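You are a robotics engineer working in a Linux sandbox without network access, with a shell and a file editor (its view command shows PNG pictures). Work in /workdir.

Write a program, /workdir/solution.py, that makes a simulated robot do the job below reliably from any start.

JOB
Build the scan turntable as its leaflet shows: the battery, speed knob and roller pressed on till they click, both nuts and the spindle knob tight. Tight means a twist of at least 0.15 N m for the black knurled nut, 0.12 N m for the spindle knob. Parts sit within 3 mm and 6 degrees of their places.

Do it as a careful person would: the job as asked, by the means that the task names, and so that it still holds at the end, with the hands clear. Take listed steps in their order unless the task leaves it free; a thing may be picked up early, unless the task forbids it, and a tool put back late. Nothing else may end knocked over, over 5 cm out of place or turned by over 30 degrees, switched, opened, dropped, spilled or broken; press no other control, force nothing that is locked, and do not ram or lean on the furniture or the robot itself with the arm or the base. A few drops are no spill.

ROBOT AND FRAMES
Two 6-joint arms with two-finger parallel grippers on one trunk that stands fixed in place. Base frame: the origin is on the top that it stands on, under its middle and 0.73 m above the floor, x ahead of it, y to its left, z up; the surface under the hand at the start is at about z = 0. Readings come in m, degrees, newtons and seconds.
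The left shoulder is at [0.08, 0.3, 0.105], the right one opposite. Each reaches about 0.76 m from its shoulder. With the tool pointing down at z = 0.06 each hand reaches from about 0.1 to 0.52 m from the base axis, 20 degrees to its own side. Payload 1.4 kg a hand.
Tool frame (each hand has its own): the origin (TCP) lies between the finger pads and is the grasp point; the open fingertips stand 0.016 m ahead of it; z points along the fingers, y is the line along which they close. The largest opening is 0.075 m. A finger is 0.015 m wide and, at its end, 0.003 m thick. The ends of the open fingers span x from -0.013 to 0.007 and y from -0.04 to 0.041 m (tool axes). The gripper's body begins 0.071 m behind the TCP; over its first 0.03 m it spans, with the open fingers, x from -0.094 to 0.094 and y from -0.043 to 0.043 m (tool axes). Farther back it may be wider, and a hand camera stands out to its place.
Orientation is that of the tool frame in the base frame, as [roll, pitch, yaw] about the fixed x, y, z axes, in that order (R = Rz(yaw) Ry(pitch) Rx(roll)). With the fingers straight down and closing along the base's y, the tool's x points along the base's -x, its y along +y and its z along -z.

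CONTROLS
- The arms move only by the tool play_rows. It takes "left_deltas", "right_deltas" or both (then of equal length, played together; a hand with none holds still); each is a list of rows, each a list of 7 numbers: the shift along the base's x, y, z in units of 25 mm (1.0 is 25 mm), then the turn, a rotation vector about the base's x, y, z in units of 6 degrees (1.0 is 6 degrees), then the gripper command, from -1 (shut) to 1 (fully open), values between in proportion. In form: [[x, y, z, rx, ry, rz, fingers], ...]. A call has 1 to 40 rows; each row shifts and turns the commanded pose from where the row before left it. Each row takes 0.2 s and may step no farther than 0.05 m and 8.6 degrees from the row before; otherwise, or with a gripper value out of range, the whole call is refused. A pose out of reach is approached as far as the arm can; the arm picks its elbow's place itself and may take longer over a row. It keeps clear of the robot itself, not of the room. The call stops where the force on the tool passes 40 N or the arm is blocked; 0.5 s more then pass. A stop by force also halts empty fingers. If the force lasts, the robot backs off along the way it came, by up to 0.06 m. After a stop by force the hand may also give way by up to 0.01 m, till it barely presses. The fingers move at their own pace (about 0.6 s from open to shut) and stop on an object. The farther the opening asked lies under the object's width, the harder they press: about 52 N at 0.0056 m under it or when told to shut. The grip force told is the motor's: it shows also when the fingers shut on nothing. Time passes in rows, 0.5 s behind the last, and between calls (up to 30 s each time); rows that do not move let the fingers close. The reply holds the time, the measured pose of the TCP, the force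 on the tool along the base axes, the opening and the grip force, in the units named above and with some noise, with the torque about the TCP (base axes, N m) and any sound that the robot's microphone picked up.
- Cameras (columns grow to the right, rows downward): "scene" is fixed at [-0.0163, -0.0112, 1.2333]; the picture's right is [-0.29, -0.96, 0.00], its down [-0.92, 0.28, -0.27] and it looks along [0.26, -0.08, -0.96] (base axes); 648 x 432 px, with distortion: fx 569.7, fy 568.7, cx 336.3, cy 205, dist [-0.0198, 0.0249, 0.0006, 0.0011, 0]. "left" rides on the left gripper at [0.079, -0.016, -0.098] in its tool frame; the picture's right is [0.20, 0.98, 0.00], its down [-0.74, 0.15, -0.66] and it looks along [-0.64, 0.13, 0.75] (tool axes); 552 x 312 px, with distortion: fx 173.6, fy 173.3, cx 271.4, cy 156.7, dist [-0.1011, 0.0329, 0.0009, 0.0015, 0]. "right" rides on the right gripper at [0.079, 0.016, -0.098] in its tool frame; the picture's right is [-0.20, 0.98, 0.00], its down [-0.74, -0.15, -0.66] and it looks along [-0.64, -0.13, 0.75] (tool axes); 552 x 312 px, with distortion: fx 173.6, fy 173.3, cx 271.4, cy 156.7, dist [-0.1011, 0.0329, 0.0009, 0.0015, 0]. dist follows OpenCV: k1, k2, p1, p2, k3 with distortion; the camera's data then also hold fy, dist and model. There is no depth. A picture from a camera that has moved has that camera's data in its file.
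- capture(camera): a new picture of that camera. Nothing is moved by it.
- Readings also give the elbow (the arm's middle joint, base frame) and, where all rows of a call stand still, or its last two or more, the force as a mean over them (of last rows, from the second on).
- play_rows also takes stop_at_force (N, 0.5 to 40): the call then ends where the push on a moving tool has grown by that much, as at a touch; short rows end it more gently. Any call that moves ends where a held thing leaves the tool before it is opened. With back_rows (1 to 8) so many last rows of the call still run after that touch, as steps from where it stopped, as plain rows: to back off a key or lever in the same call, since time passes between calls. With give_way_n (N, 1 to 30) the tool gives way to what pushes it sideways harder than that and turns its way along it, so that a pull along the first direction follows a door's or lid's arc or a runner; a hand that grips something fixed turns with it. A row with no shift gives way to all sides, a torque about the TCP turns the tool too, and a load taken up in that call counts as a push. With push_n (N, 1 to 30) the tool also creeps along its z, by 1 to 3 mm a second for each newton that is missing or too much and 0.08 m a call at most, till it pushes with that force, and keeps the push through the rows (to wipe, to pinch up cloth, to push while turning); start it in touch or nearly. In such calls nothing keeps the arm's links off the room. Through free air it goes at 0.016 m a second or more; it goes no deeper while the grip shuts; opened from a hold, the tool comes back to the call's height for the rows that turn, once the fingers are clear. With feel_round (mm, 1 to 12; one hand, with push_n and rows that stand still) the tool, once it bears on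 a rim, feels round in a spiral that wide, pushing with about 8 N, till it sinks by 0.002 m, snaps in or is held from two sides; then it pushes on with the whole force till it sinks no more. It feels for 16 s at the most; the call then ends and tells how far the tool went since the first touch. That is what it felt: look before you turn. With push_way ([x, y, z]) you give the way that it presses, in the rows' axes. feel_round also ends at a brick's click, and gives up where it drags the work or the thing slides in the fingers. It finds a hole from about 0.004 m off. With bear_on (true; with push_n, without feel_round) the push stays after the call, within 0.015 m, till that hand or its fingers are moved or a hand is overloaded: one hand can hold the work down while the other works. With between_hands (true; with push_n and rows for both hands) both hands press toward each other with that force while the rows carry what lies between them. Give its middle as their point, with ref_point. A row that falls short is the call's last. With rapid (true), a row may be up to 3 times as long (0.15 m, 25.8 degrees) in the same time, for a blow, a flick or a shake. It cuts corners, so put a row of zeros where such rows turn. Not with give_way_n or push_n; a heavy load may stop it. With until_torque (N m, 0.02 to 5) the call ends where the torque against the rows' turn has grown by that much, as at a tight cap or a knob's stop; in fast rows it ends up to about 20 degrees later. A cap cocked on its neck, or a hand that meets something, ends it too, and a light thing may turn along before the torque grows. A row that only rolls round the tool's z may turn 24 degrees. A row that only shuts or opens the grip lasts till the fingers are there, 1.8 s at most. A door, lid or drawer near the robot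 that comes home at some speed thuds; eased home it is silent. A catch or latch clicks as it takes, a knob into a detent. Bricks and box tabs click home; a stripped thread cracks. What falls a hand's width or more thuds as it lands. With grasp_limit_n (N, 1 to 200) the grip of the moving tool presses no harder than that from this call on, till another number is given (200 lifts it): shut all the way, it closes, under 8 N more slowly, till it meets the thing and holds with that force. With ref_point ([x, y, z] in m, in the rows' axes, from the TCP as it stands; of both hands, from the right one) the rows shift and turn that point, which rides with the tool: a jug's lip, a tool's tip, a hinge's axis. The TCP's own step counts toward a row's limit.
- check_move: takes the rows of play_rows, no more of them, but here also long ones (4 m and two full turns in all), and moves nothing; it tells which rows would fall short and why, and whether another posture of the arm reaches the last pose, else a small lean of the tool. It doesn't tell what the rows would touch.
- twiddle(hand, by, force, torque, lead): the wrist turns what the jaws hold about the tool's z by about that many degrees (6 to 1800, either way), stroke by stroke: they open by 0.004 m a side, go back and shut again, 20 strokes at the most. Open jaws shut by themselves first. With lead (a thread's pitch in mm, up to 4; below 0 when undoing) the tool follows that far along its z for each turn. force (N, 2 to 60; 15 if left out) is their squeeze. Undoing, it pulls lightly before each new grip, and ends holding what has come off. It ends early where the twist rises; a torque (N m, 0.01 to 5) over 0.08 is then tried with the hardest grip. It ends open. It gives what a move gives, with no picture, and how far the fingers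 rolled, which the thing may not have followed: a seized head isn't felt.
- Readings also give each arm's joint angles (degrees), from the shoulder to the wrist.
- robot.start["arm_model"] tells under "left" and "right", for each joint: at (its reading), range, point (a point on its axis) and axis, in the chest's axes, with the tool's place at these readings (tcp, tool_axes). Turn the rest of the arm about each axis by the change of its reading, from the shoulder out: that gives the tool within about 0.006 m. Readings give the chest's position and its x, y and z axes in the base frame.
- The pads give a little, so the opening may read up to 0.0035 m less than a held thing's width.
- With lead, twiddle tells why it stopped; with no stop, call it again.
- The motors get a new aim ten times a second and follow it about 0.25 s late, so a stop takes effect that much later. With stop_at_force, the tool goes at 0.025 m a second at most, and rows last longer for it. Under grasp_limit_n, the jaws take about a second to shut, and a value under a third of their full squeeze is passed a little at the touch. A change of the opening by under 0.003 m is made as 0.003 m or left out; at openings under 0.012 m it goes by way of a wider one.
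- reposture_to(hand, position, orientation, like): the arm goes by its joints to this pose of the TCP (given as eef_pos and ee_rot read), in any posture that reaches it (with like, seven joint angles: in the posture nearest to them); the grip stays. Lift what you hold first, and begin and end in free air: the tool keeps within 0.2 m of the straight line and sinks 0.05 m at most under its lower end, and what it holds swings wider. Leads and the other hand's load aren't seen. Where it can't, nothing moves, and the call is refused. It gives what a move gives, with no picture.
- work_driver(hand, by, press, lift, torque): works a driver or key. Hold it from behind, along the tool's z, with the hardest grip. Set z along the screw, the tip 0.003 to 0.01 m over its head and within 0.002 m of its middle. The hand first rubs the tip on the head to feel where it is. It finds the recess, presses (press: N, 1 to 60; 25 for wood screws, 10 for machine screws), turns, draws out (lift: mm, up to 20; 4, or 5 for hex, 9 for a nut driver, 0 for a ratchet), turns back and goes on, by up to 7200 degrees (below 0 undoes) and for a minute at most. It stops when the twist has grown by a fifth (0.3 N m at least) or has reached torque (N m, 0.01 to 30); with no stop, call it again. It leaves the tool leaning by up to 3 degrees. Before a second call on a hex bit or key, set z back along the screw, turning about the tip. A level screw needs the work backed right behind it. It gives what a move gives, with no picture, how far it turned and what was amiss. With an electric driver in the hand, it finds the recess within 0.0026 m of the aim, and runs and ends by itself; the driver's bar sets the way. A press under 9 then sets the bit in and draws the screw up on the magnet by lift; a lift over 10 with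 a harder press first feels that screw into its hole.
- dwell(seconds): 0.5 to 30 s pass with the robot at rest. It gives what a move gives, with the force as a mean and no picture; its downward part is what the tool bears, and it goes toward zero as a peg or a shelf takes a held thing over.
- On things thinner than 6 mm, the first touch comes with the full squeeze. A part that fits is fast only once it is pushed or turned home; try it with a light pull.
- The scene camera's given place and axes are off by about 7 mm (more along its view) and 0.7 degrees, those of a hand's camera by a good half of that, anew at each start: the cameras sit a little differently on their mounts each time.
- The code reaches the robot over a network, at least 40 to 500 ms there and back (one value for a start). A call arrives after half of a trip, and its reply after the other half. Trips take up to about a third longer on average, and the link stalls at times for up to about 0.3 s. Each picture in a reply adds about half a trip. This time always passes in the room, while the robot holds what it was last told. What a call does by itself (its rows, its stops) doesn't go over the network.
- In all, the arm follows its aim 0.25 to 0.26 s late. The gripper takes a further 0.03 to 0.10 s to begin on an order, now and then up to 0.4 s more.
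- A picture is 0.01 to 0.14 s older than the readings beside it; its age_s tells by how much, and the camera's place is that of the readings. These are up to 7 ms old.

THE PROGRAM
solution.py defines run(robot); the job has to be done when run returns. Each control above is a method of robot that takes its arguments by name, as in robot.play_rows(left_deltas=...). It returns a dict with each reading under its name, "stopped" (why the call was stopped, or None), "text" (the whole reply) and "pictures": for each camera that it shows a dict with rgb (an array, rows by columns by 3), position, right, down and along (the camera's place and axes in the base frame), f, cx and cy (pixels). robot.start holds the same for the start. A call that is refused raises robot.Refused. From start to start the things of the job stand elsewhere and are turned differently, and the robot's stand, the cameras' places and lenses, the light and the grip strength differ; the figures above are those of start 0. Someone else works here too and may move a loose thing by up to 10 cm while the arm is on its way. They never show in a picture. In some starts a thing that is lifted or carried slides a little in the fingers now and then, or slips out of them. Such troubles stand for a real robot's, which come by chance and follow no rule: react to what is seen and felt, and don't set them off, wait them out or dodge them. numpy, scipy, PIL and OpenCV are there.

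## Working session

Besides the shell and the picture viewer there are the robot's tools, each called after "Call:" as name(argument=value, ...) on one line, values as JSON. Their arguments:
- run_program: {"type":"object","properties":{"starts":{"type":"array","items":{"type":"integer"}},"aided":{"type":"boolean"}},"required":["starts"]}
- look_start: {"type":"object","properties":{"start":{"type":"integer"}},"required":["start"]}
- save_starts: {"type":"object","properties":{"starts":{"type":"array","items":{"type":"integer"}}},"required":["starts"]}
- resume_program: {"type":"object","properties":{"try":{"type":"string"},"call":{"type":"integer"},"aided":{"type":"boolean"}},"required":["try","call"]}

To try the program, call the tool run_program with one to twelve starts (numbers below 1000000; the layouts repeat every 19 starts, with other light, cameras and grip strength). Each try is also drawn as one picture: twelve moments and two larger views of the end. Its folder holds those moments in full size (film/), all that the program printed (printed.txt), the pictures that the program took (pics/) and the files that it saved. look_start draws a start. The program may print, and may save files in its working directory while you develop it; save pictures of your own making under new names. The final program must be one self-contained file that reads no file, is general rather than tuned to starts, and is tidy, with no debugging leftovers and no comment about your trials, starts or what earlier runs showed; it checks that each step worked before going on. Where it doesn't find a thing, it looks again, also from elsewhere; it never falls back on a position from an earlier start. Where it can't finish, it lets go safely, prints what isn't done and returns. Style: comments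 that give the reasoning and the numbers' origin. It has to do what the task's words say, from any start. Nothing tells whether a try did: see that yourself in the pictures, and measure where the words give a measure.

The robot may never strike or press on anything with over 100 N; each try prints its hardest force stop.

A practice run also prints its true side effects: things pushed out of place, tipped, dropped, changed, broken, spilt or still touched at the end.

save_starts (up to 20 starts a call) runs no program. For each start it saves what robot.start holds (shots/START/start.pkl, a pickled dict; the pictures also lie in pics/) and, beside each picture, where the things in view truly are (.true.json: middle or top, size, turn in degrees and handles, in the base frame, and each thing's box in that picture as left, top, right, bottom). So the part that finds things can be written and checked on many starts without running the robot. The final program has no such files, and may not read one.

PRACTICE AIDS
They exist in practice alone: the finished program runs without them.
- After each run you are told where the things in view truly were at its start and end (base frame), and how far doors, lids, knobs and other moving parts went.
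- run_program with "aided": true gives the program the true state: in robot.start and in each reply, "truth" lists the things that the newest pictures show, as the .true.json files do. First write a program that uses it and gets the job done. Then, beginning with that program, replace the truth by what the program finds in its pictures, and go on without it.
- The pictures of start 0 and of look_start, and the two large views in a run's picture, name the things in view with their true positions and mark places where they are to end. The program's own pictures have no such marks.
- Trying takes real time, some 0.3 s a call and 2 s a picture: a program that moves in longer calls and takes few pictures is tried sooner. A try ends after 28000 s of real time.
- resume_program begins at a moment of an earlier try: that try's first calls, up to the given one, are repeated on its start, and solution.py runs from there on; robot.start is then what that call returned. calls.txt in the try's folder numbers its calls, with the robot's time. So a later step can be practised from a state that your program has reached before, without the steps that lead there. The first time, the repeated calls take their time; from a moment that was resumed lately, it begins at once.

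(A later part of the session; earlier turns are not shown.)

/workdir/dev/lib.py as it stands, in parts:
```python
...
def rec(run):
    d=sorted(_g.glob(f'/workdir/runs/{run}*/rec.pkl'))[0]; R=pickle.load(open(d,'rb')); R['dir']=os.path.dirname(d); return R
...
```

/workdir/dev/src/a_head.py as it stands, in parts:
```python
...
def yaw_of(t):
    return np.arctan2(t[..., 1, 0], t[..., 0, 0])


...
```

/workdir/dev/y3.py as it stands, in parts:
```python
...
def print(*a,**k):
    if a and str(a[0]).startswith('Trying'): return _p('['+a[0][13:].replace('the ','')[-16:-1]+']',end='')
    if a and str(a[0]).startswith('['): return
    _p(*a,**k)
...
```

Call:
run_program(starts=[44,46,52,57,58,59,60,62,63,64,66,74], aided=true)

```text
start 44: the program ran to its end; ended at 2573 s after 995 calls; force stops 0; side effects: none; picture: runs/040_start44/film.png
truly, at the start (base frame, m): turntable base middle [0.403, 0.0, 0.048], turned 88.0 degrees; speed controller middle [0.441, 0.404, 0.016], turned 6.0 degrees; can motor middle [0.154, 0.257, 0.02], turned 60.0 degrees; idler wheel middle [0.554, 0.297, 0.006], turned 159.0 degrees; drum wheel middle [0.286, 0.197, 0.011], turned 113.0 degrees; ball post middle [0.24, -0.298, 0.026], turned -13.0 degrees; ball post middle [0.097, -0.099, 0.026], turned -116.0 degrees; ball post middle [0.441, -0.324, 0.026], turned -159.0 degrees; motor bridge middle [0.434, 0.257, 0.005], turned 109.0 degrees; scan platter middle [0.453, -0.21, 0.011], turned -89.0 degrees; marker peg middle [0.512, -0.093, 0.022], turned 46.0 degrees; marker peg middle [0.315, -0.338, 0.022], turned 68.0 degrees; marker peg middle [0.281, -0.1, 0.022], turned -125.0 degrees; battery pack middle [0.243, 0.069, 0.01], turned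 -23.0 degrees; speed knob middle [0.333, 0.339, 0.008], turned 68.0 degrees; drive roller middle [0.196, -0.053, 0.007], turned -143.0 degrees
truly, at the end (base frame, m): turntable base middle [0.402, 0.0, 0.048], turned 88.0 degrees; speed controller middle [0.434, -0.089, 0.03], turned -91.0 degrees; can motor middle [0.401, -0.029, 0.034], turned -91.0 degrees; idler wheel middle [0.402, 0.001, 0.05], turned 83.0 degrees; ball post middle [0.362, 0.029, 0.04], turned 105.0 degrees; motor bridge middle [0.401, -0.029, 0.063], turned 89.0 degrees; scan platter middle [0.403, 0.052, 0.077], turned -30.0 degrees; marker peg middle [0.445, 0.028, 0.094], turned 44.0 degrees; marker peg middle [0.362, 0.028, 0.094], turned 53.0 degrees; marker peg middle [0.403, 0.099, 0.094], turned -80.0 degrees; battery pack middle [0.362, -0.087, 0.024], turned -91.0 degrees; speed knob middle [0.434, -0.089, 0.043], turned 81.0 degrees; black knurled nut middle [0.444, -0.031, 0.076], turned 158.0 degrees; black knurled nut middle [0.358, -0.028, 0.076], turned -108.0 degrees; spindle knob middle [0.403, 0.052, 0.097], turned 38.0 degrees; rubber fingertip middle [0.242, 0.56, 0.011], turned -90.0 degrees
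55 ller l p1 m93; 78 tery r p3; 107 otor lr p1 m82; 151 knob l p1; 177 ller r p1; 204 dler l p1 m75; 228 drum l p1 m85; Trying anew: the ball post is not where it was seen.
253 post rr p1 m85; [307 738] route lacks 4
287 post r p1 m74; 317 post r p1 m75; 374 idge l p1 m92; 399 nut r p3 s25 T0.35; Trying anew: the nut is not where it was seen.
557 nut rr p4 s18 T0.29; 699 tter r p1 m76; 724 knob r p3 s24 T0.35; 896  peg l p1 q1.4 m98; 922  peg r p1 q0.1 m98; 947  peg r p1 q2.6,2.6,2.5,1.9,1.4 m78,95; wall 1893 calls 995 sim 2572

start 46: the program ran to its end; ended at 2068 s after 922 calls; force stops 0; side effects: none; picture: runs/040_start46/film.png
truly, at the start (base frame, m): turntable base middle [0.44, -0.065, 0.048], turned -90.0 degrees; speed controller middle [0.329, 0.174, 0.016], turned 8.0 degrees; can motor middle [0.303, 0.304, 0.02], turned 13.0 degrees; idler wheel middle [0.481, 0.264, 0.006], turned -87.0 degrees; drum wheel middle [0.415, 0.116, 0.011], turned 40.0 degrees; ball post middle [0.269, -0.454, 0.026], turned -42.0 degrees; ball post middle [0.147, -0.25, 0.026], turned -76.0 degrees; ball post middle [0.308, -0.042, 0.026], turned -175.0 degrees; motor bridge middle [0.128, -0.11, 0.005], turned -177.0 degrees; scan platter middle [0.443, -0.274, 0.011], turned -88.0 degrees; marker peg middle [0.256, -0.056, 0.022], turned -170.0 degrees; marker peg middle [0.231, -0.206, 0.022], turned -110.0 degrees; marker peg middle [0.308, -0.191, 0.022], turned 95.0 degrees; battery pack middle [0.296, 0.238, 0.01], turned 3.0 degrees; speed knob middle [0.251, 0.117, 0.008], turned 179.0 degrees; drive roller middle [0.245, -0.016, 0.007], turned -75.0 degrees
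truly, at the end (base frame, m): turntable base middle [0.44, -0.065, 0.048], turned -90.0 degrees; speed controller middle [0.406, 0.023, 0.03], turned -90.0 degrees; can motor middle [0.44, -0.036, 0.034], turned -1.0 degrees; idler wheel middle [0.44, -0.067, 0.05], turned -102.0 degrees; drum wheel middle [0.44, -0.117, 0.055], turned 41.0 degrees; ball post middle [0.398, -0.094, 0.04], turned -131.0 degrees; ball post middle [0.481, -0.093, 0.04], turned 43.0 degrees; ball post middle [0.44, -0.165, 0.04], turned 141.0 degrees; motor bridge middle [0.44, -0.036, 0.063], turned 90.0 degrees; scan platter middle [0.44, -0.117, 0.077], turned -89.0 degrees; marker peg middle [0.398, -0.094, 0.094], turned -169.0 degrees; marker peg middle [0.441, -0.165, 0.094], turned 115.0 degrees; marker peg middle [0.481, -0.092, 0.094], turned 169.0 degrees; battery pack middle [0.477, 0.023, 0.024], turned 90.0 degrees; speed knob middle [0.406, 0.023, 0.043], turned 163.0 degrees; drive roller middle [0.44, -0.036, 0.05], turned -135.0 degrees
69 ller l p1 m93; 93 tery l p3; 122 otor l p1 m77; 150 knob r p1; 172 ller r p1; 199 dler l p1 m87; 226 drum r p1 m83; 253 post r p1 m79; [288 543] route lacks 5
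277 post rr p1 m71; 320 post r p1 m80; 360 idge r p1 m87; 383 nut r p4 s20 T0.30; 521 nut r p4 s23 T0.43; 675 tter r p1 m80; Trying anew: no grip takes the spindle knob to its place.
699 knob r p5 s19 T0.64; 839  peg r p1 q1.5 m90; 865  peg r p1 q1.8,1.8,1.4 m93; 894  peg r p1 q1.1 m67; wall 1685 calls 922 sim 2067

start 52: the program ran to its end; ended at 2344 s after 1279 calls; force stops 0; side effects: none; picture: runs/040_start52/film.png
truly, at the start (base frame, m): turntable base middle [0.407, -0.045, 0.048], turned -90.0 degrees; speed controller middle [0.521, 0.278, 0.016], turned 5.0 degrees; can motor middle [0.255, 0.064, 0.02], turned 53.0 degrees; idler wheel middle [0.601, 0.217, 0.006], turned 152.0 degrees; drum wheel middle [0.189, -0.024, 0.011], turned -154.0 degrees; ball post middle [0.287, -0.048, 0.026], turned -135.0 degrees; ball post middle [0.516, -0.013, 0.026], turned 77.0 degrees; ball post middle [0.332, -0.407, 0.026], turned 117.0 degrees; motor bridge middle [0.385, 0.242, 0.005], turned 72.0 degrees; scan platter middle [0.549, -0.367, 0.011], turned 28.0 degrees; marker peg middle [0.137, -0.171, 0.022], turned -117.0 degrees; marker peg middle [0.336, -0.273, 0.022], turned 27.0 degrees; marker peg middle [0.514, -0.113, 0.022], turned -106.0 degrees; battery pack middle [0.352, 0.133, 0.01], turned 174.0 degrees; speed knob middle [0.415, 0.15, 0.008], turned -130.0 degrees; drive roller middle [0.273, 0.161, 0.007], turned 107.0 degrees
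truly, at the end (base frame, m): turntable base middle [0.406, -0.045, 0.048], turned -90.0 degrees; speed controller middle [0.372, 0.043, 0.03], turned -90.0 degrees; can motor middle [0.406, -0.016, 0.034], turned 8.0 degrees; idler wheel middle [0.406, -0.047, 0.05], turned 152.0 degrees; drum wheel middle [0.406, -0.097, 0.055], turned -170.0 degrees; ball post middle [0.407, -0.145, 0.04], turned -179.0 degrees; ball post middle [0.364, -0.073, 0.04], turned 17.0 degrees; motor bridge middle [0.405, -0.016, 0.063], turned 90.0 degrees; scan platter middle [0.406, -0.097, 0.077], turned 30.0 degrees; marker peg middle [0.365, -0.073, 0.094], turned -13.0 degrees; marker peg middle [0.406, -0.145, 0.094], turned -117.0 degrees; marker peg middle [0.448, -0.073, 0.094], turned -120.0 degrees; battery pack middle [0.443, 0.043, 0.024], turned 90.0 degrees; speed knob middle [0.372, 0.043, 0.043], turned -130.0 degrees; black knurled nut middle [0.362, -0.016, 0.076], turned 146.0 degrees; black knurled nut middle [0.448, -0.016, 0.076], turned 151.0 degrees
56 ller l p1 m94; 79 tery l p3; Trying anew: the motor is not where it was seen.
106 otor ll p1 m79; 140 knob l p1; 169 ller r p1; [206 412] route lacks 8
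195 dler l p1 m83; 218 drum r p1 m80; 244 post r p1 m74; 267 post r p1 m76; [306 590] route lacks 4
290 post r p1 m68; Trying anew: the bridge is not between the fingers.
316 idge ll p2 m92; 351 nut r p3 s20 T0.32; 488 nut l p3 s22 T0.40; 644 tter r p1 m80; 672 knob r p3 s17 T0.46; 795  peg r p1 q-1.2 m87; 822  peg r p1 q-0.3 m72; Trying anew: no grip takes the marker peg to its place.
849  peg rr p1 q-0.1 m79; wall 1829 calls 1279 sim 2343

start 57: the program ran to its end; ended at 2113 s after 892 calls; force stops 0; side effects: none; picture: runs/040_start57/film.png
truly, at the start (base frame, m): turntable base middle [0.411, -0.223, 0.048], turned -89.0 degrees; speed controller middle [0.357, 0.08, 0.016], turned 65.0 degrees; can motor middle [0.303, -0.127, 0.02], turned 64.0 degrees; idler wheel middle [0.458, -0.037, 0.006], turned 33.0 degrees; drum wheel middle [0.156, -0.215, 0.011], turned -170.0 degrees; ball post middle [0.256, -0.313, 0.026], turned -135.0 degrees; ball post middle [0.371, -0.6, 0.026], turned -52.0 degrees; ball post middle [0.095, -0.484, 0.026], turned -30.0 degrees; motor bridge middle [0.099, -0.07, 0.005], turned 170.0 degrees; scan platter middle [0.51, -0.577, 0.011], turned 52.0 degrees; marker peg middle [0.174, -0.319, 0.022], turned -54.0 degrees; marker peg middle [0.411, -0.417, 0.022], turned 166.0 degrees; marker peg middle [0.295, -0.345, 0.022], turned -113.0 degrees; battery pack middle [0.482, 0.1, 0.01], turned 107.0 degrees; speed knob middle [0.286, -0.05, 0.008], turned 57.0 degrees; drive roller middle [0.326, -0.021, 0.007], turned -130.0 degrees
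truly, at the end (base frame, m): turntable base middle [0.41, -0.223, 0.048], turned -89.0 degrees; speed controller middle [0.375, -0.136, 0.03], turned 91.0 degrees; can motor middle [0.409, -0.194, 0.034], turned 94.0 degrees; drum wheel middle [0.41, -0.275, 0.055], turned -64.0 degrees; ball post middle [0.368, -0.252, 0.04], turned -119.0 degrees; ball post middle [0.41, -0.323, 0.04], turned -70.0 degrees; motor bridge middle [0.409, -0.194, 0.063], turned 91.0 degrees; scan platter middle [0.41, -0.275, 0.077], turned 30.0 degrees; marker peg middle [0.409, -0.323, 0.095], turned -118.0 degrees; marker peg middle [0.451, -0.251, 0.094], turned -118.0 degrees; marker peg middle [0.369, -0.251, 0.094], turned -100.0 degrees; battery pack middle [0.446, -0.134, 0.024], turned 92.0 degrees; speed knob middle [0.375, -0.136, 0.043], turned -47.0 degrees; black knurled nut middle [0.452, -0.193, 0.076], turned 124.0 degrees; black knurled nut middle [0.366, -0.194, 0.076], turned -122.0 degrees; spindle knob middle [0.41, -0.275, 0.097], turned 123.0 degrees
54 ller r p2 m88; 79 tery r p3; 104 otor r p2 m72; 131 knob r p1; 156 ller r p1; 183 dler r p1 m87; 208 drum r p1 m82; 244 post r p1 m75; 268 post r p1 m80; 294 post r p1 m75; 330 idge r p1 m86; 355 nut r p3 s18 T0.29; 487 nut r p3 s18 T0.33; 632 tter r p1 r1 m79; 661 knob r p3 s18 T0.53; 793  peg r p1 q-1.9,-2.0,-1.1 m91; 824  peg r p1 q-0.9 m93; 851  peg r p7 q11.6,11.5,2.6,-1.0 m82; wall 1641 calls 892 sim 2113

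start 58: the program ran to its end; ended at 2361 s after 886 calls; force stops 0; side effects: none; picture: runs/040_start58/film.png
truly, at the start (base frame, m): turntable base middle [0.4, -0.063, 0.048], turned -93.0 degrees; speed controller middle [0.37, 0.174, 0.016], turned -123.0 degrees; can motor middle [0.271, 0.282, 0.02], turned -177.0 degrees; idler wheel middle [0.495, 0.321, 0.006], turned -9.0 degrees; drum wheel middle [0.152, -0.034, 0.011], turned 179.0 degrees; ball post middle [0.262, -0.161, 0.026], turned 161.0 degrees; ball post middle [0.17, -0.173, 0.026], turned 39.0 degrees; ball post middle [0.259, -0.406, 0.026], turned -108.0 degrees; motor bridge middle [0.25, 0.059, 0.005], turned -99.0 degrees; scan platter middle [0.447, -0.305, 0.011], turned -89.0 degrees; marker peg middle [0.19, -0.113, 0.022], turned -154.0 degrees; marker peg middle [0.521, -0.105, 0.022], turned -133.0 degrees; marker peg middle [0.207, -0.217, 0.022], turned -118.0 degrees; battery pack middle [0.488, 0.148, 0.01], turned -135.0 degrees; speed knob middle [0.266, 0.172, 0.008], turned -125.0 degrees; drive roller middle [0.284, 0.123, 0.007], turned -73.0 degrees
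truly, at the end (base frame, m): turntable base middle [0.4, -0.064, 0.048], turned -92.0 degrees; speed controller middle [0.37, 0.025, 0.03], turned 88.0 degrees; can motor middle [0.402, -0.035, 0.034], turned -150.0 degrees; idler wheel middle [0.4, -0.065, 0.05], turned -116.0 degrees; drum wheel middle [0.398, -0.115, 0.055], turned 177.0 degrees; ball post middle [0.397, -0.163, 0.04], turned -38.0 degrees; ball post middle [0.358, -0.09, 0.04], turned 124.0 degrees; ball post middle [0.441, -0.094, 0.04], turned -108.0 degrees; motor bridge middle [0.402, -0.035, 0.063], turned -94.0 degrees; scan platter middle [0.398, -0.115, 0.077], turned -91.0 degrees; marker peg middle [0.44, -0.092, 0.094], turned 101.0 degrees; marker peg middle [0.398, -0.163, 0.094], turned -121.0 degrees; marker peg middle [0.357, -0.09, 0.094], turned -14.0 degrees; battery pack middle [0.442, 0.023, 0.024], turned 87.0 degrees; speed knob middle [0.37, 0.025, 0.043], turned 6.0 degrees; black knurled nut middle [0.445, -0.036, 0.076], turned 28.0 degrees
60 ller l p4 m97; 87 tery l p3; 115 otor l p1 m80; 138 knob l p1; 162 ller r p1; 189 dler l p1 m92; 216 drum r p1 m85; 244 post r p1 m76; 267 post r p1 m85; 291 post r p2 m72; 315 idge r p1 m91; 341 nut l p3 s18 T0.44; 486 nut r p5 s20 T0.30; 643 tter r p1 m84; 671 knob r p6 s17 T0.53; 804  peg r p2 q-1.1 m85; 830  peg r p2 q-1.1 m88; 858  peg r p1 q1.4 m84; wall 1649 calls 886 sim 2360

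start 59: the program ran to its end; ended at 1959 s after 881 calls; force stops 0; side effects: none; picture: runs/040_start59/film.png
truly, at the start (base frame, m): turntable base middle [0.407, -0.095, 0.048], turned -90.0 degrees; speed controller middle [0.336, 0.227, 0.016], turned 17.0 degrees; can motor middle [0.51, -0.185, 0.02], turned -131.0 degrees; idler wheel middle [0.564, 0.163, 0.006], turned -167.0 degrees; drum wheel middle [0.421, 0.149, 0.011], turned -90.0 degrees; ball post middle [0.32, 0.079, 0.026], turned -107.0 degrees; ball post middle [0.191, -0.306, 0.026], turned 132.0 degrees; motor bridge middle [0.142, 0.015, 0.005], turned -13.0 degrees; scan platter middle [0.446, -0.308, 0.011], turned -85.0 degrees; marker peg middle [0.293, -0.233, 0.022], turned -22.0 degrees; marker peg middle [0.37, 0.067, 0.022], turned 81.0 degrees; marker peg middle [0.294, -0.174, 0.022], turned 53.0 degrees; battery pack middle [0.636, 0.218, 0.01], turned 94.0 degrees; speed knob middle [0.199, 0.002, 0.008], turned -26.0 degrees; drive roller middle [0.202, -0.068, 0.007], turned -123.0 degrees; black knurled nut middle [0.317, 0.137, 0.008], turned 177.0 degrees
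truly, at the end (base frame, m): turntable base middle [0.406, -0.095, 0.048], turned -90.0 degrees; speed controller middle [0.372, -0.007, 0.03], turned -90.0 degrees; can motor middle [0.407, -0.067, 0.034], turned -86.0 degrees; idler wheel middle [0.406, -0.097, 0.05], turned 179.0 degrees; ball post middle [0.365, -0.124, 0.04], turned -48.0 degrees; motor bridge middle [0.407, -0.067, 0.063], turned -90.0 degrees; scan platter middle [0.407, -0.147, 0.077], turned -91.0 degrees; marker peg middle [0.406, -0.195, 0.094], turned 24.0 degrees; marker peg middle [0.448, -0.124, 0.094], turned 65.0 degrees; marker peg middle [0.365, -0.123, 0.094], turned 52.0 degrees; battery pack middle [0.444, -0.007, 0.024], turned 91.0 degrees; speed knob middle [0.372, -0.007, 0.043], turned -27.0 degrees; drive roller middle [0.407, -0.067, 0.05], turned -93.0 degrees; black knurled nut middle [0.449, -0.066, 0.076], turned 109.0 degrees; black knurled nut middle [0.363, -0.067, 0.076], turned 162.0 degrees; spindle knob middle [0.406, -0.147, 0.097], turned 152.0 degrees
57 ller l p1 m93; 80 tery l p8; 123 otor r p1 m65; 150 knob r p1; 177 ller r p1; 202 dler l p1 m70; 229 drum r p1 m89; 257 post r p1 m83; 281 post r p1 m77; 305 post r p1 m82; 328 idge r p1 m93; 352 nut r p3 s18 T0.30; 487 nut r p3 s24 T0.29; 642 tter r p1 m83; 671 knob r p3 s18 T0.35; 802  peg r p1 q0.4 m87; 827  peg r p1 q0.2 m88; 852  peg r p1 q-0.9 m95; wall 1578 calls 881 sim 1959

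start 60: the program ran to its end; ended at 2344 s after 1094 calls; force stops 0; side effects: none; picture: runs/040_start60/film.png
truly, at the start (base frame, m): turntable base middle [0.355, -0.084, 0.048], turned -92.0 degrees; speed controller middle [0.102, -0.038, 0.016], turned -68.0 degrees; can motor middle [0.188, 0.021, 0.02], turned -149.0 degrees; idler wheel middle [0.437, 0.181, 0.006], turned 63.0 degrees; drum wheel middle [0.187, 0.217, 0.011], turned 169.0 degrees; ball post middle [0.161, -0.404, 0.026], turned 99.0 degrees; ball post middle [0.244, 0.007, 0.026], turned 56.0 degrees; ball post middle [0.228, -0.195, 0.026], turned -5.0 degrees; motor bridge middle [0.456, 0.273, 0.005], turned -48.0 degrees; scan platter middle [0.406, -0.376, 0.011], turned -87.0 degrees; marker peg middle [0.409, -0.241, 0.022], turned -24.0 degrees; marker peg middle [0.265, -0.453, 0.022], turned -73.0 degrees; battery pack middle [0.326, 0.128, 0.01], turned -161.0 degrees; speed knob middle [0.172, -0.203, 0.008], turned -141.0 degrees; drive roller middle [0.134, 0.156, 0.007], turned 87.0 degrees; black knurled nut middle [0.269, 0.074, 0.008], turned -20.0 degrees
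truly, at the end (base frame, m): turntable base middle [0.353, -0.084, 0.048], turned -92.0 degrees; speed controller middle [0.322, 0.006, 0.03], turned -92.0 degrees; idler wheel middle [0.353, -0.085, 0.05], turned 46.0 degrees; ball post middle [0.311, -0.11, 0.04], turned -53.0 degrees; motor bridge middle [0.353, -0.055, 0.063], turned -92.0 degrees; scan platter middle [0.352, -0.136, 0.077], turned -92.0 degrees; marker peg middle [0.35, -0.184, 0.094], turned 140.0 degrees; marker peg middle [0.394, -0.113, 0.094], turned -40.0 degrees; marker peg middle [0.312, -0.11, 0.094], turned 44.0 degrees; battery pack middle [0.394, 0.003, 0.024], turned 89.0 degrees; speed knob middle [0.322, 0.006, 0.043], turned -126.0 degrees; black knurled nut middle [0.397, -0.056, 0.076], turned -145.0 degrees; black knurled nut middle [0.311, -0.054, 0.076], turned -35.0 degrees; spindle knob middle [0.352, -0.136, 0.097], turned -115.0 degrees; gripper finger middle [0.266, 0.445, 0.031], turned -90.0 degrees; rubber fingertip middle [0.192, 0.4, 0.011], turned -82.0 degrees
55 ller l p1 m93; 77 tery l p3; Trying anew: the motor is not where it was seen.
105 otor rl p1 m80; 146 knob l p1; [184 390] route lacks 5
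170 ller r p1; 198 dler l p1 m82; 223 drum r p1 m87; Trying anew: stopped in row 5 (right hand): the held thing left the tool; the commanded pose is now the measured one.
251 post rrlr p1 m82; 360 post r p1 m79; 384 post r p1 m81; 411 idge l p1 m92; 435 nut r p3 s20 T0.34; 570 nut r p3 s20 T0.33; 707 tter r p1 m85; 733 knob r p3 s17 T0.58; 856  peg r p1 q-1.7,-1.7,-1.5,-1.4 m88; 889  peg r p1 q-0.5 m79; 914  peg r p1 q-0.6 m75; wall 1838 calls 1094 sim 2344

start 62: the program ran to its end; ended at 2079 s after 902 calls; force stops 0; side effects: none; picture: runs/040_start62/film.png
truly, at the start (base frame, m): turntable base middle [0.407, -0.045, 0.048], turned -90.0 degrees; speed controller middle [0.135, 0.088, 0.016], turned -122.0 degrees; can motor middle [0.562, 0.263, 0.02], turned 62.0 degrees; idler wheel middle [0.111, 0.176, 0.006], turned 120.0 degrees; drum wheel middle [0.47, 0.299, 0.011], turned 84.0 degrees; ball post middle [0.503, -0.354, 0.026], turned 107.0 degrees; ball post middle [0.131, -0.163, 0.026], turned 23.0 degrees; ball post middle [0.287, -0.409, 0.026], turned -159.0 degrees; motor bridge middle [0.426, 0.144, 0.005], turned 104.0 degrees; scan platter middle [0.453, -0.258, 0.011], turned 0.0 degrees; marker peg middle [0.192, -0.109, 0.022], turned 37.0 degrees; marker peg middle [0.381, -0.414, 0.022], turned -42.0 degrees; battery pack middle [0.324, 0.326, 0.01], turned 18.0 degrees; speed knob middle [0.134, -0.014, 0.008], turned 86.0 degrees; drive roller middle [0.24, -0.113, 0.007], turned 139.0 degrees; black knurled nut middle [0.289, -0.117, 0.008], turned -160.0 degrees
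truly, at the end (base frame, m): turntable base middle [0.407, -0.045, 0.048], turned -90.0 degrees; speed controller middle [0.373, 0.042, 0.03], turned 90.0 degrees; idler wheel middle [0.407, -0.047, 0.05], turned -122.0 degrees; drum wheel middle [0.407, -0.097, 0.055], turned 68.0 degrees; ball post middle [0.448, -0.073, 0.04], turned -164.0 degrees; ball post middle [0.366, -0.073, 0.04], turned 128.0 degrees; ball post middle [0.407, -0.145, 0.04], turned 81.0 degrees; motor bridge middle [0.407, -0.016, 0.063], turned 90.0 degrees; scan platter middle [0.407, -0.097, 0.077], turned 30.0 degrees; marker peg middle [0.366, -0.073, 0.094], turned 66.0 degrees; marker peg middle [0.407, -0.144, 0.094], turned -19.0 degrees; marker peg middle [0.449, -0.073, 0.094], turned 34.0 degrees; battery pack middle [0.445, 0.043, 0.024], turned -90.0 degrees; speed knob middle [0.373, 0.042, 0.043], turned 175.0 degrees; black knurled nut middle [0.364, -0.016, 0.076], turned 175.0 degrees; black knurled nut middle [0.45, -0.016, 0.076], turned -5.0 degrees
Trying anew: the speed controller is not where it was seen.
55 ller lr p1 m94; 88 tery l p3; 118 otor l p1 m77; 143 knob l p1; 171 ller r p2; 196 dler l p1 r3 m85; 255 drum l p1 m82; 282 post r p1 m83; 305 post r p1 m87; 328 post r p1 m86; 353 idge l p1 m90; 377 nut r p5 s20 T0.32; 519 nut r p4 s20 T0.34; 655 tter r p1 m85; 682 knob r p4 s17 T0.36; 812  peg r p1 q-1.5 m93; 837  peg r p1 q-3.3,-2.9,-1.2 m83; 868  peg r p1 q-2.2,-2.3,-2.1,-1.3 m81; wall 1733 calls 902 sim 2078

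start 63: the program ran to its end; ended at 2327 s after 1007 calls; force stops 0; side effects: none; picture: runs/040_start63/film.png
truly, at the start (base frame, m): turntable base middle [0.403, 0.0, 0.048], turned 88.0 degrees; speed controller middle [0.441, 0.404, 0.016], turned 6.0 degrees; can motor middle [0.154, 0.257, 0.02], turned 60.0 degrees; idler wheel middle [0.554, 0.297, 0.006], turned 159.0 degrees; drum wheel middle [0.286, 0.197, 0.011], turned 113.0 degrees; ball post middle [0.24, -0.298, 0.026], turned -13.0 degrees; ball post middle [0.097, -0.099, 0.026], turned -116.0 degrees; ball post middle [0.441, -0.324, 0.026], turned -159.0 degrees; motor bridge middle [0.434, 0.257, 0.005], turned 109.0 degrees; scan platter middle [0.453, -0.21, 0.011], turned -89.0 degrees; marker peg middle [0.512, -0.093, 0.022], turned 46.0 degrees; marker peg middle [0.315, -0.338, 0.022], turned 68.0 degrees; marker peg middle [0.281, -0.1, 0.022], turned -125.0 degrees; battery pack middle [0.243, 0.069, 0.01], turned -23.0 degrees; speed knob middle [0.333, 0.339, 0.008], turned 68.0 degrees; drive roller middle [0.196, -0.053, 0.007], turned -143.0 degrees
truly, at the end (base frame, m): turntable base middle [0.404, 0.0, 0.048], turned 88.0 degrees; speed controller middle [0.435, -0.09, 0.03], turned -92.0 degrees; can motor middle [0.403, -0.029, 0.034], turned 133.0 degrees; ball post middle [0.364, 0.029, 0.04], turned -86.0 degrees; motor bridge middle [0.403, -0.03, 0.063], turned 88.0 degrees; scan platter middle [0.407, 0.052, 0.077], turned -31.0 degrees; marker peg middle [0.448, 0.028, 0.094], turned 45.0 degrees; marker peg middle [0.365, 0.029, 0.094], turned 52.0 degrees; marker peg middle [0.408, 0.1, 0.094], turned -65.0 degrees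; battery pack middle [0.363, -0.087, 0.024], turned -92.0 degrees; speed knob middle [0.435, -0.09, 0.043], turned 82.0 degrees; black knurled nut middle [0.446, -0.031, 0.076], turned 144.0 degrees; black knurled nut middle [0.36, -0.028, 0.076], turned -35.0 degrees; spindle knob middle [0.406, 0.052, 0.097], turned 35.0 degrees; rubber fingertip middle [0.242, 0.56, 0.011], turned -90.0 degrees; depth camera lead middle [-0.012, -0.593, 0.039]
83 ller l p1 m94; 110 tery r p5; 141 otor lr p5 m74; 189 knob l p1; 214 ller r p2; 242 dler l p1 m82; 266 drum l p1 m83; 292 post l p2 m73; 316 post r p1 m77; 340 post r p1 m78; 364 idge l p1 m90; 389 nut r p3 s20 T0.29; 551 nut rr p7 s18 T0.36; 716 tter r p1 m76; 740 knob r p5 s25 T0.65; 917  peg l p1 q0.4 m92; 943  peg r p1 q1.9,2.0,0.5 m98; 973  peg r p1 q1.2 m89; wall 1778 calls 1007 sim 2327

start 64: the program ran to its end; ended at 317 s after 192 calls; force stops 0; side effects: none; picture: runs/040_start64/film.png
truly, at the start (base frame, m): turntable base middle [0.407, -0.059, 0.048], turned -74.0 degrees; speed controller middle [0.235, 0.144, 0.016], turned -118.0 degrees; can motor middle [0.148, 0.178, 0.02], turned -154.0 degrees; idler wheel middle [0.563, 0.253, 0.006], turned 146.0 degrees; drum wheel middle [0.467, 0.168, 0.011], turned -75.0 degrees; ball post middle [0.219, -0.101, 0.026], turned 97.0 degrees; ball post middle [0.402, -0.418, 0.026], turned 155.0 degrees; ball post middle [0.377, -0.255, 0.026], turned 178.0 degrees; motor bridge middle [0.299, 0.304, 0.005], turned 149.0 degrees; scan platter middle [0.467, -0.275, 0.011], turned -90.0 degrees; marker peg middle [0.468, -0.371, 0.022], turned -177.0 degrees; marker peg middle [0.183, -0.35, 0.022], turned -140.0 degrees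; marker peg middle [0.255, -0.239, 0.022], turned -49.0 degrees; battery pack middle [0.313, 0.211, 0.01], turned 3.0 degrees; speed knob middle [0.193, -0.038, 0.008], turned -47.0 degrees; black knurled nut middle [0.232, -0.145, 0.008], turned -139.0 degrees
truly, at the end (base frame, m): turntable base middle [0.407, -0.059, 0.048], turned -74.0 degrees; speed controller middle [0.235, 0.144, 0.016], turned -118.0 degrees; can motor middle [0.148, 0.178, 0.02], turned -154.0 degrees; idler wheel middle [0.563, 0.253, 0.006], turned 146.0 degrees; drum wheel middle [0.467, 0.168, 0.011], turned -75.0 degrees; ball post middle [0.219, -0.101, 0.026], turned 97.0 degrees; ball post middle [0.402, -0.418, 0.026], turned 155.0 degrees; ball post middle [0.377, -0.255, 0.026], turned 178.0 degrees; motor bridge middle [0.299, 0.304, 0.005], turned 149.0 degrees; scan platter middle [0.467, -0.275, 0.011], turned -90.0 degrees; marker peg middle [0.468, -0.371, 0.022], turned -177.0 degrees; marker peg middle [0.183, -0.35, 0.022], turned -140.0 degrees; marker peg middle [0.255, -0.239, 0.022], turned -49.0 degrees; battery pack middle [0.313, 0.211, 0.01], turned 3.0 degrees; speed knob middle [0.193, -0.038, 0.008], turned -47.0 degrees; drive roller middle [0.197, 0.209, 0.007], turned 137.0 degrees
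Trying anew: the base was moved during calibration.
Trying anew: the base was moved during calibration.
Trying anew: the base was moved during calibration.
e "solution.py", line 2629, in run | try: _run(REC) | File "solution.py", line 2599, in run | s.run() | File "solution.py", line 2579, in run | if not STATE: s.prepare() | File "solution.py", line 2551, in prepare | self.persist(lambda setbacks: self.get_bearings() or True, 3) | File "solution.py", line 2522, in persist | raise Setback('there were too many setbacks') | <run_path>.Setback: there were too many setbacks
wall 361 calls 192 sim 316

start 66: the program ran to its end; ended at 2250 s after 963 calls; force stops 0; side effects: none; picture: runs/040_start66/film.png
truly, at the start (base frame, m): turntable base middle [0.403, 0.002, 0.048], turned -85.0 degrees; speed controller middle [0.208, -0.048, 0.016], turned 179.0 degrees; can motor middle [0.499, -0.216, 0.02], turned 121.0 degrees; idler wheel middle [0.554, 0.24, 0.006], turned -143.0 degrees; drum wheel middle [0.386, 0.26, 0.011], turned -90.0 degrees; ball post middle [0.407, -0.392, 0.026], turned 79.0 degrees; ball post middle [0.434, -0.263, 0.026], turned 2.0 degrees; ball post middle [0.211, -0.304, 0.026], turned 22.0 degrees; motor bridge middle [0.243, 0.261, 0.005], turned 72.0 degrees; scan platter middle [0.548, -0.351, 0.011], turned 158.0 degrees; marker peg middle [0.389, -0.174, 0.022], turned 114.0 degrees; marker peg middle [0.219, -0.233, 0.022], turned 169.0 degrees; marker peg middle [0.262, -0.374, 0.022], turned -64.0 degrees; battery pack middle [0.178, 0.045, 0.01], turned 94.0 degrees; speed knob middle [0.488, 0.252, 0.008], turned 72.0 degrees; drive roller middle [0.139, 0.124, 0.007], turned 48.0 degrees
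truly, at the end (base frame, m): turntable base middle [0.402, 0.001, 0.048], turned -86.0 degrees; speed controller middle [0.362, 0.087, 0.03], turned 94.0 degrees; can motor middle [0.4, 0.03, 0.034], turned 170.0 degrees; idler wheel middle [0.402, 0.0, 0.05], turned -154.0 degrees; drum wheel middle [0.406, -0.05, 0.055], turned 170.0 degrees; ball post middle [0.41, -0.098, 0.04], turned -142.0 degrees; ball post middle [0.446, -0.023, 0.04], turned -24.0 degrees; ball post middle [0.363, -0.03, 0.04], turned -154.0 degrees; motor bridge middle [0.399, 0.031, 0.063], turned 94.0 degrees; scan platter middle [0.406, -0.05, 0.077], turned 154.0 degrees; marker peg middle [0.447, -0.023, 0.094], turned 103.0 degrees; marker peg middle [0.41, -0.098, 0.094], turned 53.0 degrees; marker peg middle [0.364, -0.029, 0.094], turned 149.0 degrees; battery pack middle [0.433, 0.092, 0.024], turned 94.0 degrees; speed knob middle [0.362, 0.087, 0.043], turned -13.0 degrees; black knurled nut middle [0.357, 0.027, 0.076], turned 50.0 degrees
86 ller l p1 m93; 108 tery l p3; 136 otor r p1 m71; 163 knob l p1; 190 ller l p1; 215 dler l p1 m81; 241 drum l p1 m85; 269 post r p1 m76; 293 post r p1 m82; [332 574] route lacks 4
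318 post r p2 m68; 344 idge l p1 m91; 367 nut l p3 s18 T0.31; 509 nut r p3 s26 T0.29; 706 tter r p1 m83; 732 knob r p4 s18 T0.46; 870  peg r p1 q-1.0 m85; Trying anew: the marker peg is not where it was seen.
896  peg rr p3 q-0.3 m87; 936  peg r p1 q-0.3 m79; wall 1681 calls 963 sim 2250

start 74: the program ran to its end; ended at 2024 s after 900 calls; force stops 0; side effects: none; picture: runs/040_start74/film.png
truly, at the start (base frame, m): turntable base middle [0.411, -0.149, 0.048], turned -90.0 degrees; speed controller middle [0.308, 0.113, 0.016], turned 73.0 degrees; can motor middle [0.489, 0.072, 0.02], turned 13.0 degrees; idler wheel middle [0.239, 0.048, 0.006], turned 179.0 degrees; drum wheel middle [0.284, -0.14, 0.011], turned -24.0 degrees; ball post middle [0.514, -0.06, 0.026], turned 32.0 degrees; ball post middle [0.228, -0.448, 0.026], turned -156.0 degrees; ball post middle [0.254, -0.265, 0.026], turned -17.0 degrees; motor bridge middle [0.404, 0.17, 0.005], turned -50.0 degrees; scan platter middle [0.445, -0.401, 0.011], turned -93.0 degrees; marker peg middle [0.256, -0.21, 0.022], turned 82.0 degrees; marker peg middle [0.178, -0.167, 0.022], turned -138.0 degrees; battery pack middle [0.537, 0.204, 0.01], turned -38.0 degrees; speed knob middle [0.139, -0.24, 0.008], turned -20.0 degrees; drive roller middle [0.196, -0.265, 0.007], turned -54.0 degrees; black knurled nut middle [0.368, 0.015, 0.008], turned -48.0 degrees
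truly, at the end (base frame, m): turntable base middle [0.411, -0.149, 0.048], turned -90.0 degrees; speed controller middle [0.377, -0.062, 0.03], turned 90.0 degrees; can motor middle [0.411, -0.12, 0.034], turned 56.0 degrees; idler wheel middle [0.411, -0.151, 0.05], turned 119.0 degrees; drum wheel middle [0.411, -0.201, 0.055], turned 67.0 degrees; ball post middle [0.369, -0.177, 0.04], turned -42.0 degrees; ball post middle [0.411, -0.25, 0.04], turned 161.0 degrees; ball post middle [0.452, -0.178, 0.04], turned -31.0 degrees; motor bridge middle [0.41, -0.121, 0.063], turned -90.0 degrees; scan platter middle [0.411, -0.201, 0.077], turned -90.0 degrees; marker peg middle [0.452, -0.177, 0.094], turned 171.0 degrees; marker peg middle [0.411, -0.248, 0.094], turned 38.0 degrees; marker peg middle [0.369, -0.177, 0.094], turned -61.0 degrees; battery pack middle [0.449, -0.061, 0.024], turned -90.0 degrees; speed knob middle [0.377, -0.062, 0.043], turned 23.0 degrees; drive roller middle [0.411, -0.12, 0.05], turned 67.0 degrees
Trying anew: the speed controller is not where it was seen.
54 ller rr p1 m89; 85 tery l p4; 113 otor r p1 m69; [161 343] route lacks 4
139 knob l p6; [191 408] route lacks 3
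180 ller r p3; 208 dler r p1 m84; 233 drum r p1 m81; 259 post r p6 m78; 288 post r p1 m87; 311 post r p1 m66; 338 idge r p1 m87; 364 nut r p3 s20 T0.35; 505 nut r p4 s18 T0.32; 642 tter r p1 m78; 668 knob r p3 s18 T0.46; 806  peg r p1 q1.3 m88; 834  peg r p3 q2.6,2.1,-1.1 m70; [881 1996] route lacks 3
868  peg r p1 q4.1,0.5 m86; wall 1597 calls 900 sim 2024
```

```bash
cd /workdir/dev; cat src/g_calib.py; python - <<'E'
from lib import *
R=rec('040_start64')
f=lambda T:(np.round(T[:3,3]*1e3,1).tolist(),round(float(np.degrees(yaw_of(T))),1))
for n in R['notes']:
    if n['tag']=='scene': print(n['call'],'scene',round(n['match'],2),f(n['pose']),'first',f(n['first']),'base',f(n['base']))
    elif n['tag']=='find_base': print(n['call'],'find',[(round(m,2),f(p)) for m,p in n['fits']])
    elif n['tag'] not in('setback',): print(n['call'],n['tag'],{k:(round(float(v),2) if np.ndim(v)==0 and not isinstance(v,str) else f(v) if np.shape(v)==(4,4) else v if isinstance(v,str) else '') for k,v in n.items() if k not in('tag','call','cam','tool')}) if n['call']<70 else 0
E
```

```text
# ---------------------------------------------------------------------------
# Calibration.  The readings are off by fixed joint offsets of some degrees, and the cameras by
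# their mounts.  Pictures of the fingers, and of the base from different postures, tell both.
# ---------------------------------------------------------------------------

# Expected sizes of an arm's errors: joint offsets (6), the TCP's shift at the start (3), the lean
# of the arm's stand (2), the tool's shift on the wrist (3), the camera's shift and turn (6).
ARM_ERRORS = np.r_[np.radians([0.7, 0.7, 0.8, 3.5, 3, 3]), np.array([4, 4, 8]) * MM, [0.5 * DEG] * 2,
                   np.array([1, 1, 3]) * MM, [4 * MM] * 3, [0.4 * DEG] * 3]
# What such a calibration leaves over (play and sag), as a step of the camera.
CAMERA_SCATTER = spread(0.5 * MM, 0.15 * DEG)
FINGER_SCATTER = spread(0.3 * MM, 0.4 * DEG)


class Calibration:
    """Unknowns: the errors of each arm, then x, y and yaw of the base, counted from a first guess.
    A sighting is of the base from some joint angles, or (with no angles) of the arm's own fingers."""

    def __init__(self, arms, base):
        self.arms, self.guess = list(arms), base
        self.scales = np.r_[np.tile(ARM_ERRORS, len(self.arms)), 0.015, 0.015, 2 * DEG]
        self.values, self.info = np.zeros(len(self.scales)), np.eye(len(self.scales))
        self.sightings = []

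    def amended(self, arm, values):
        """The arm's true linkage and camera mount."""
        errors = (values * self.scales)[..., self.arms.index(arm) * len(ARM_ERRORS):]
        offsets, shift, lean, longer, mount, _ = np.split(errors, [6, 9, 11, 14, 20], -1)
        # The offsets turn the tool by degrees, yet where it starts it is only mm off.
        stand = pose(shift - offsets @ arm.motors.jacobian(arm.motors.zero)[:3].T, turn(lean @ np.eye(2, 3)))
        return arm.motors.amended(offsets, stand, longer), nudged(arm.told_mount, mount)

    def base(self, values=None):
        x, y, yaw = np.moveaxis((self.values if values is None else values)[..., -3:] * self.scales[-3:], -1, 0)
        return standing(self.guess[0, 3] + x, self.guess[1, 3] + y, yaw_of(self.guess) + yaw)

    def expected(self, arm, joints):
        """What is sighted, in the camera's frame; how each unknown moves it there; and its scatter."""
        values = self.values + 1e-4 * np.eye(len(self.values) + 1, len(self.values), -1)
        link, mount = self.amended(arm, values)
        seen = inverse(mount) if joints is None else inverse(link.forward(joints) @ mount) @ self.base(values)
        far = lever(seen[0, :3, 3])
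        return seen[0], gap(seen[1:], seen[0]).T / 1e-4, FINGER_SCATTER if joints is None else far @ CAMERA_SCATTER @ far.T

    def gain(self, arm, joints):
        """How much a picture of the base from this posture would add to what is known."""
        _, rates, scatter = self.expected(arm, joints)
        return np.linalg.slogdet(self.info + rates.T @ np.linalg.solve(3 * scatter, rates))[1]

    def sight(self, view, shape, joints):
        """Fits a shape where this view should show it, working in the camera's frame."""
        view = copy.copy(view)
        view.pose, view.blind = np.eye(4), view.blind * (joints is not None)
        seen, rates, scatter = self.expected(view.arm, joints)
        return search_fit(view, shape, seen, rates @ np.linalg.solve(self.info, rates.T) + 4 * scatter)

    def add(self, arm, joints, fit):
        self.sightings.append((arm, joints, fit.pose, np.linalg.inv(fit.info + np.eye(6))))
        for _ in range(5):
            self.info, pull = np.eye(len(self.values)), -self.values
            for arm, joints, measured, doubt in self.sightings:
                seen, rates, scatter = self.expected(arm, joints)
                miss, weight = gap(measured, seen), np.linalg.inv(doubt + scatter)
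                weight /= 1 + min(miss @ weight @ miss / 25, 20)  # One that disagrees with the rest counts less.
                self.info, pull = self.info + rates.T @ weight @ rates, pull + rates.T @ weight @ miss
            self.values = self.values + np.linalg.solve(self.info, pull)
        for arm in self.arms:
            arm.link, arm.mount = self.amended(arm, self.values)

    def learn(self, view):
        """Takes in what a hand's picture shows of the fingers and the base; tells if it shows the base."""
        # A right fit has 0.7 to 0.95 of its marks on edges, a wrong one under 0.5.
        for shape, joints in (FingerOutline(view.arm.opening), None), (BASE, view.joints):
            fit = self.sight(view, shape, joints)
            if fit.match > 0.6:
                self.add(view.arm, joints, fit)
        return fit.match > 0.6
3 find [(np.float64(0.17), ([316.5, -488.8, -11.8], 19.2)), (np.float64(0.4), ([381.9, -54.5, -0.5], 106.0)), (np.float64(0.17), ([310.0, -495.9, 3.5], -179.8)), (np.float64(0.75), ([382.4, -55.6, -0.4], -74.3))]
54 scene 0.5 ([390.6, -65.0, -11.6], -74.8) first ([382.4, -55.6, 0.0], -74.3) base ([406.8, -58.9, 0.0], -74.2)
55 find [(np.float64(0.09), ([577.1, -503.9, -1.4], -0.4)), (np.float64(0.16), ([317.0, -488.7, -12.4], 19.2)), (np.float64(0.36), ([382.1, -53.0, -0.9], 105.5)), (np.float64(0.09), ([576.9, -504.0, -1.5], 179.6)), (np.float64(0.14), ([316.2, -490.2, -5.9], -170.1)), (np.float64(0.73), ([382.4, -55.6, -0.3], -74.3))]
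133 scene 0.51 ([390.7, -65.1, -11.7], -74.8) first ([382.4, -55.6, 0.0], -74.3) base ([406.0, -59.2, 0.0], -74.2)
134 find [(np.float64(0.09), ([574.5, -505.4, -2.9], -0.4)), (np.float64(0.18), ([317.1, -488.6, -12.5], 19.1)), (np.float64(0.37), ([379.3, -51.0, 2.4], 106.1)), (np.float64(0.09), ([574.8, -505.3, -2.8], 179.6)), (np.float64(0.13), ([310.6, -492.0, -12.0], -162.0)), (np.float64(0.74), ([380.2, -53.1, 2.7], -74.3))]
192 scene 0.51 ([391.3, -65.8, -12.3], -74.8) first ([380.2, -53.1, 0.0], -74.3) base ([406.6, -58.9, 0.0], -74.2)
```

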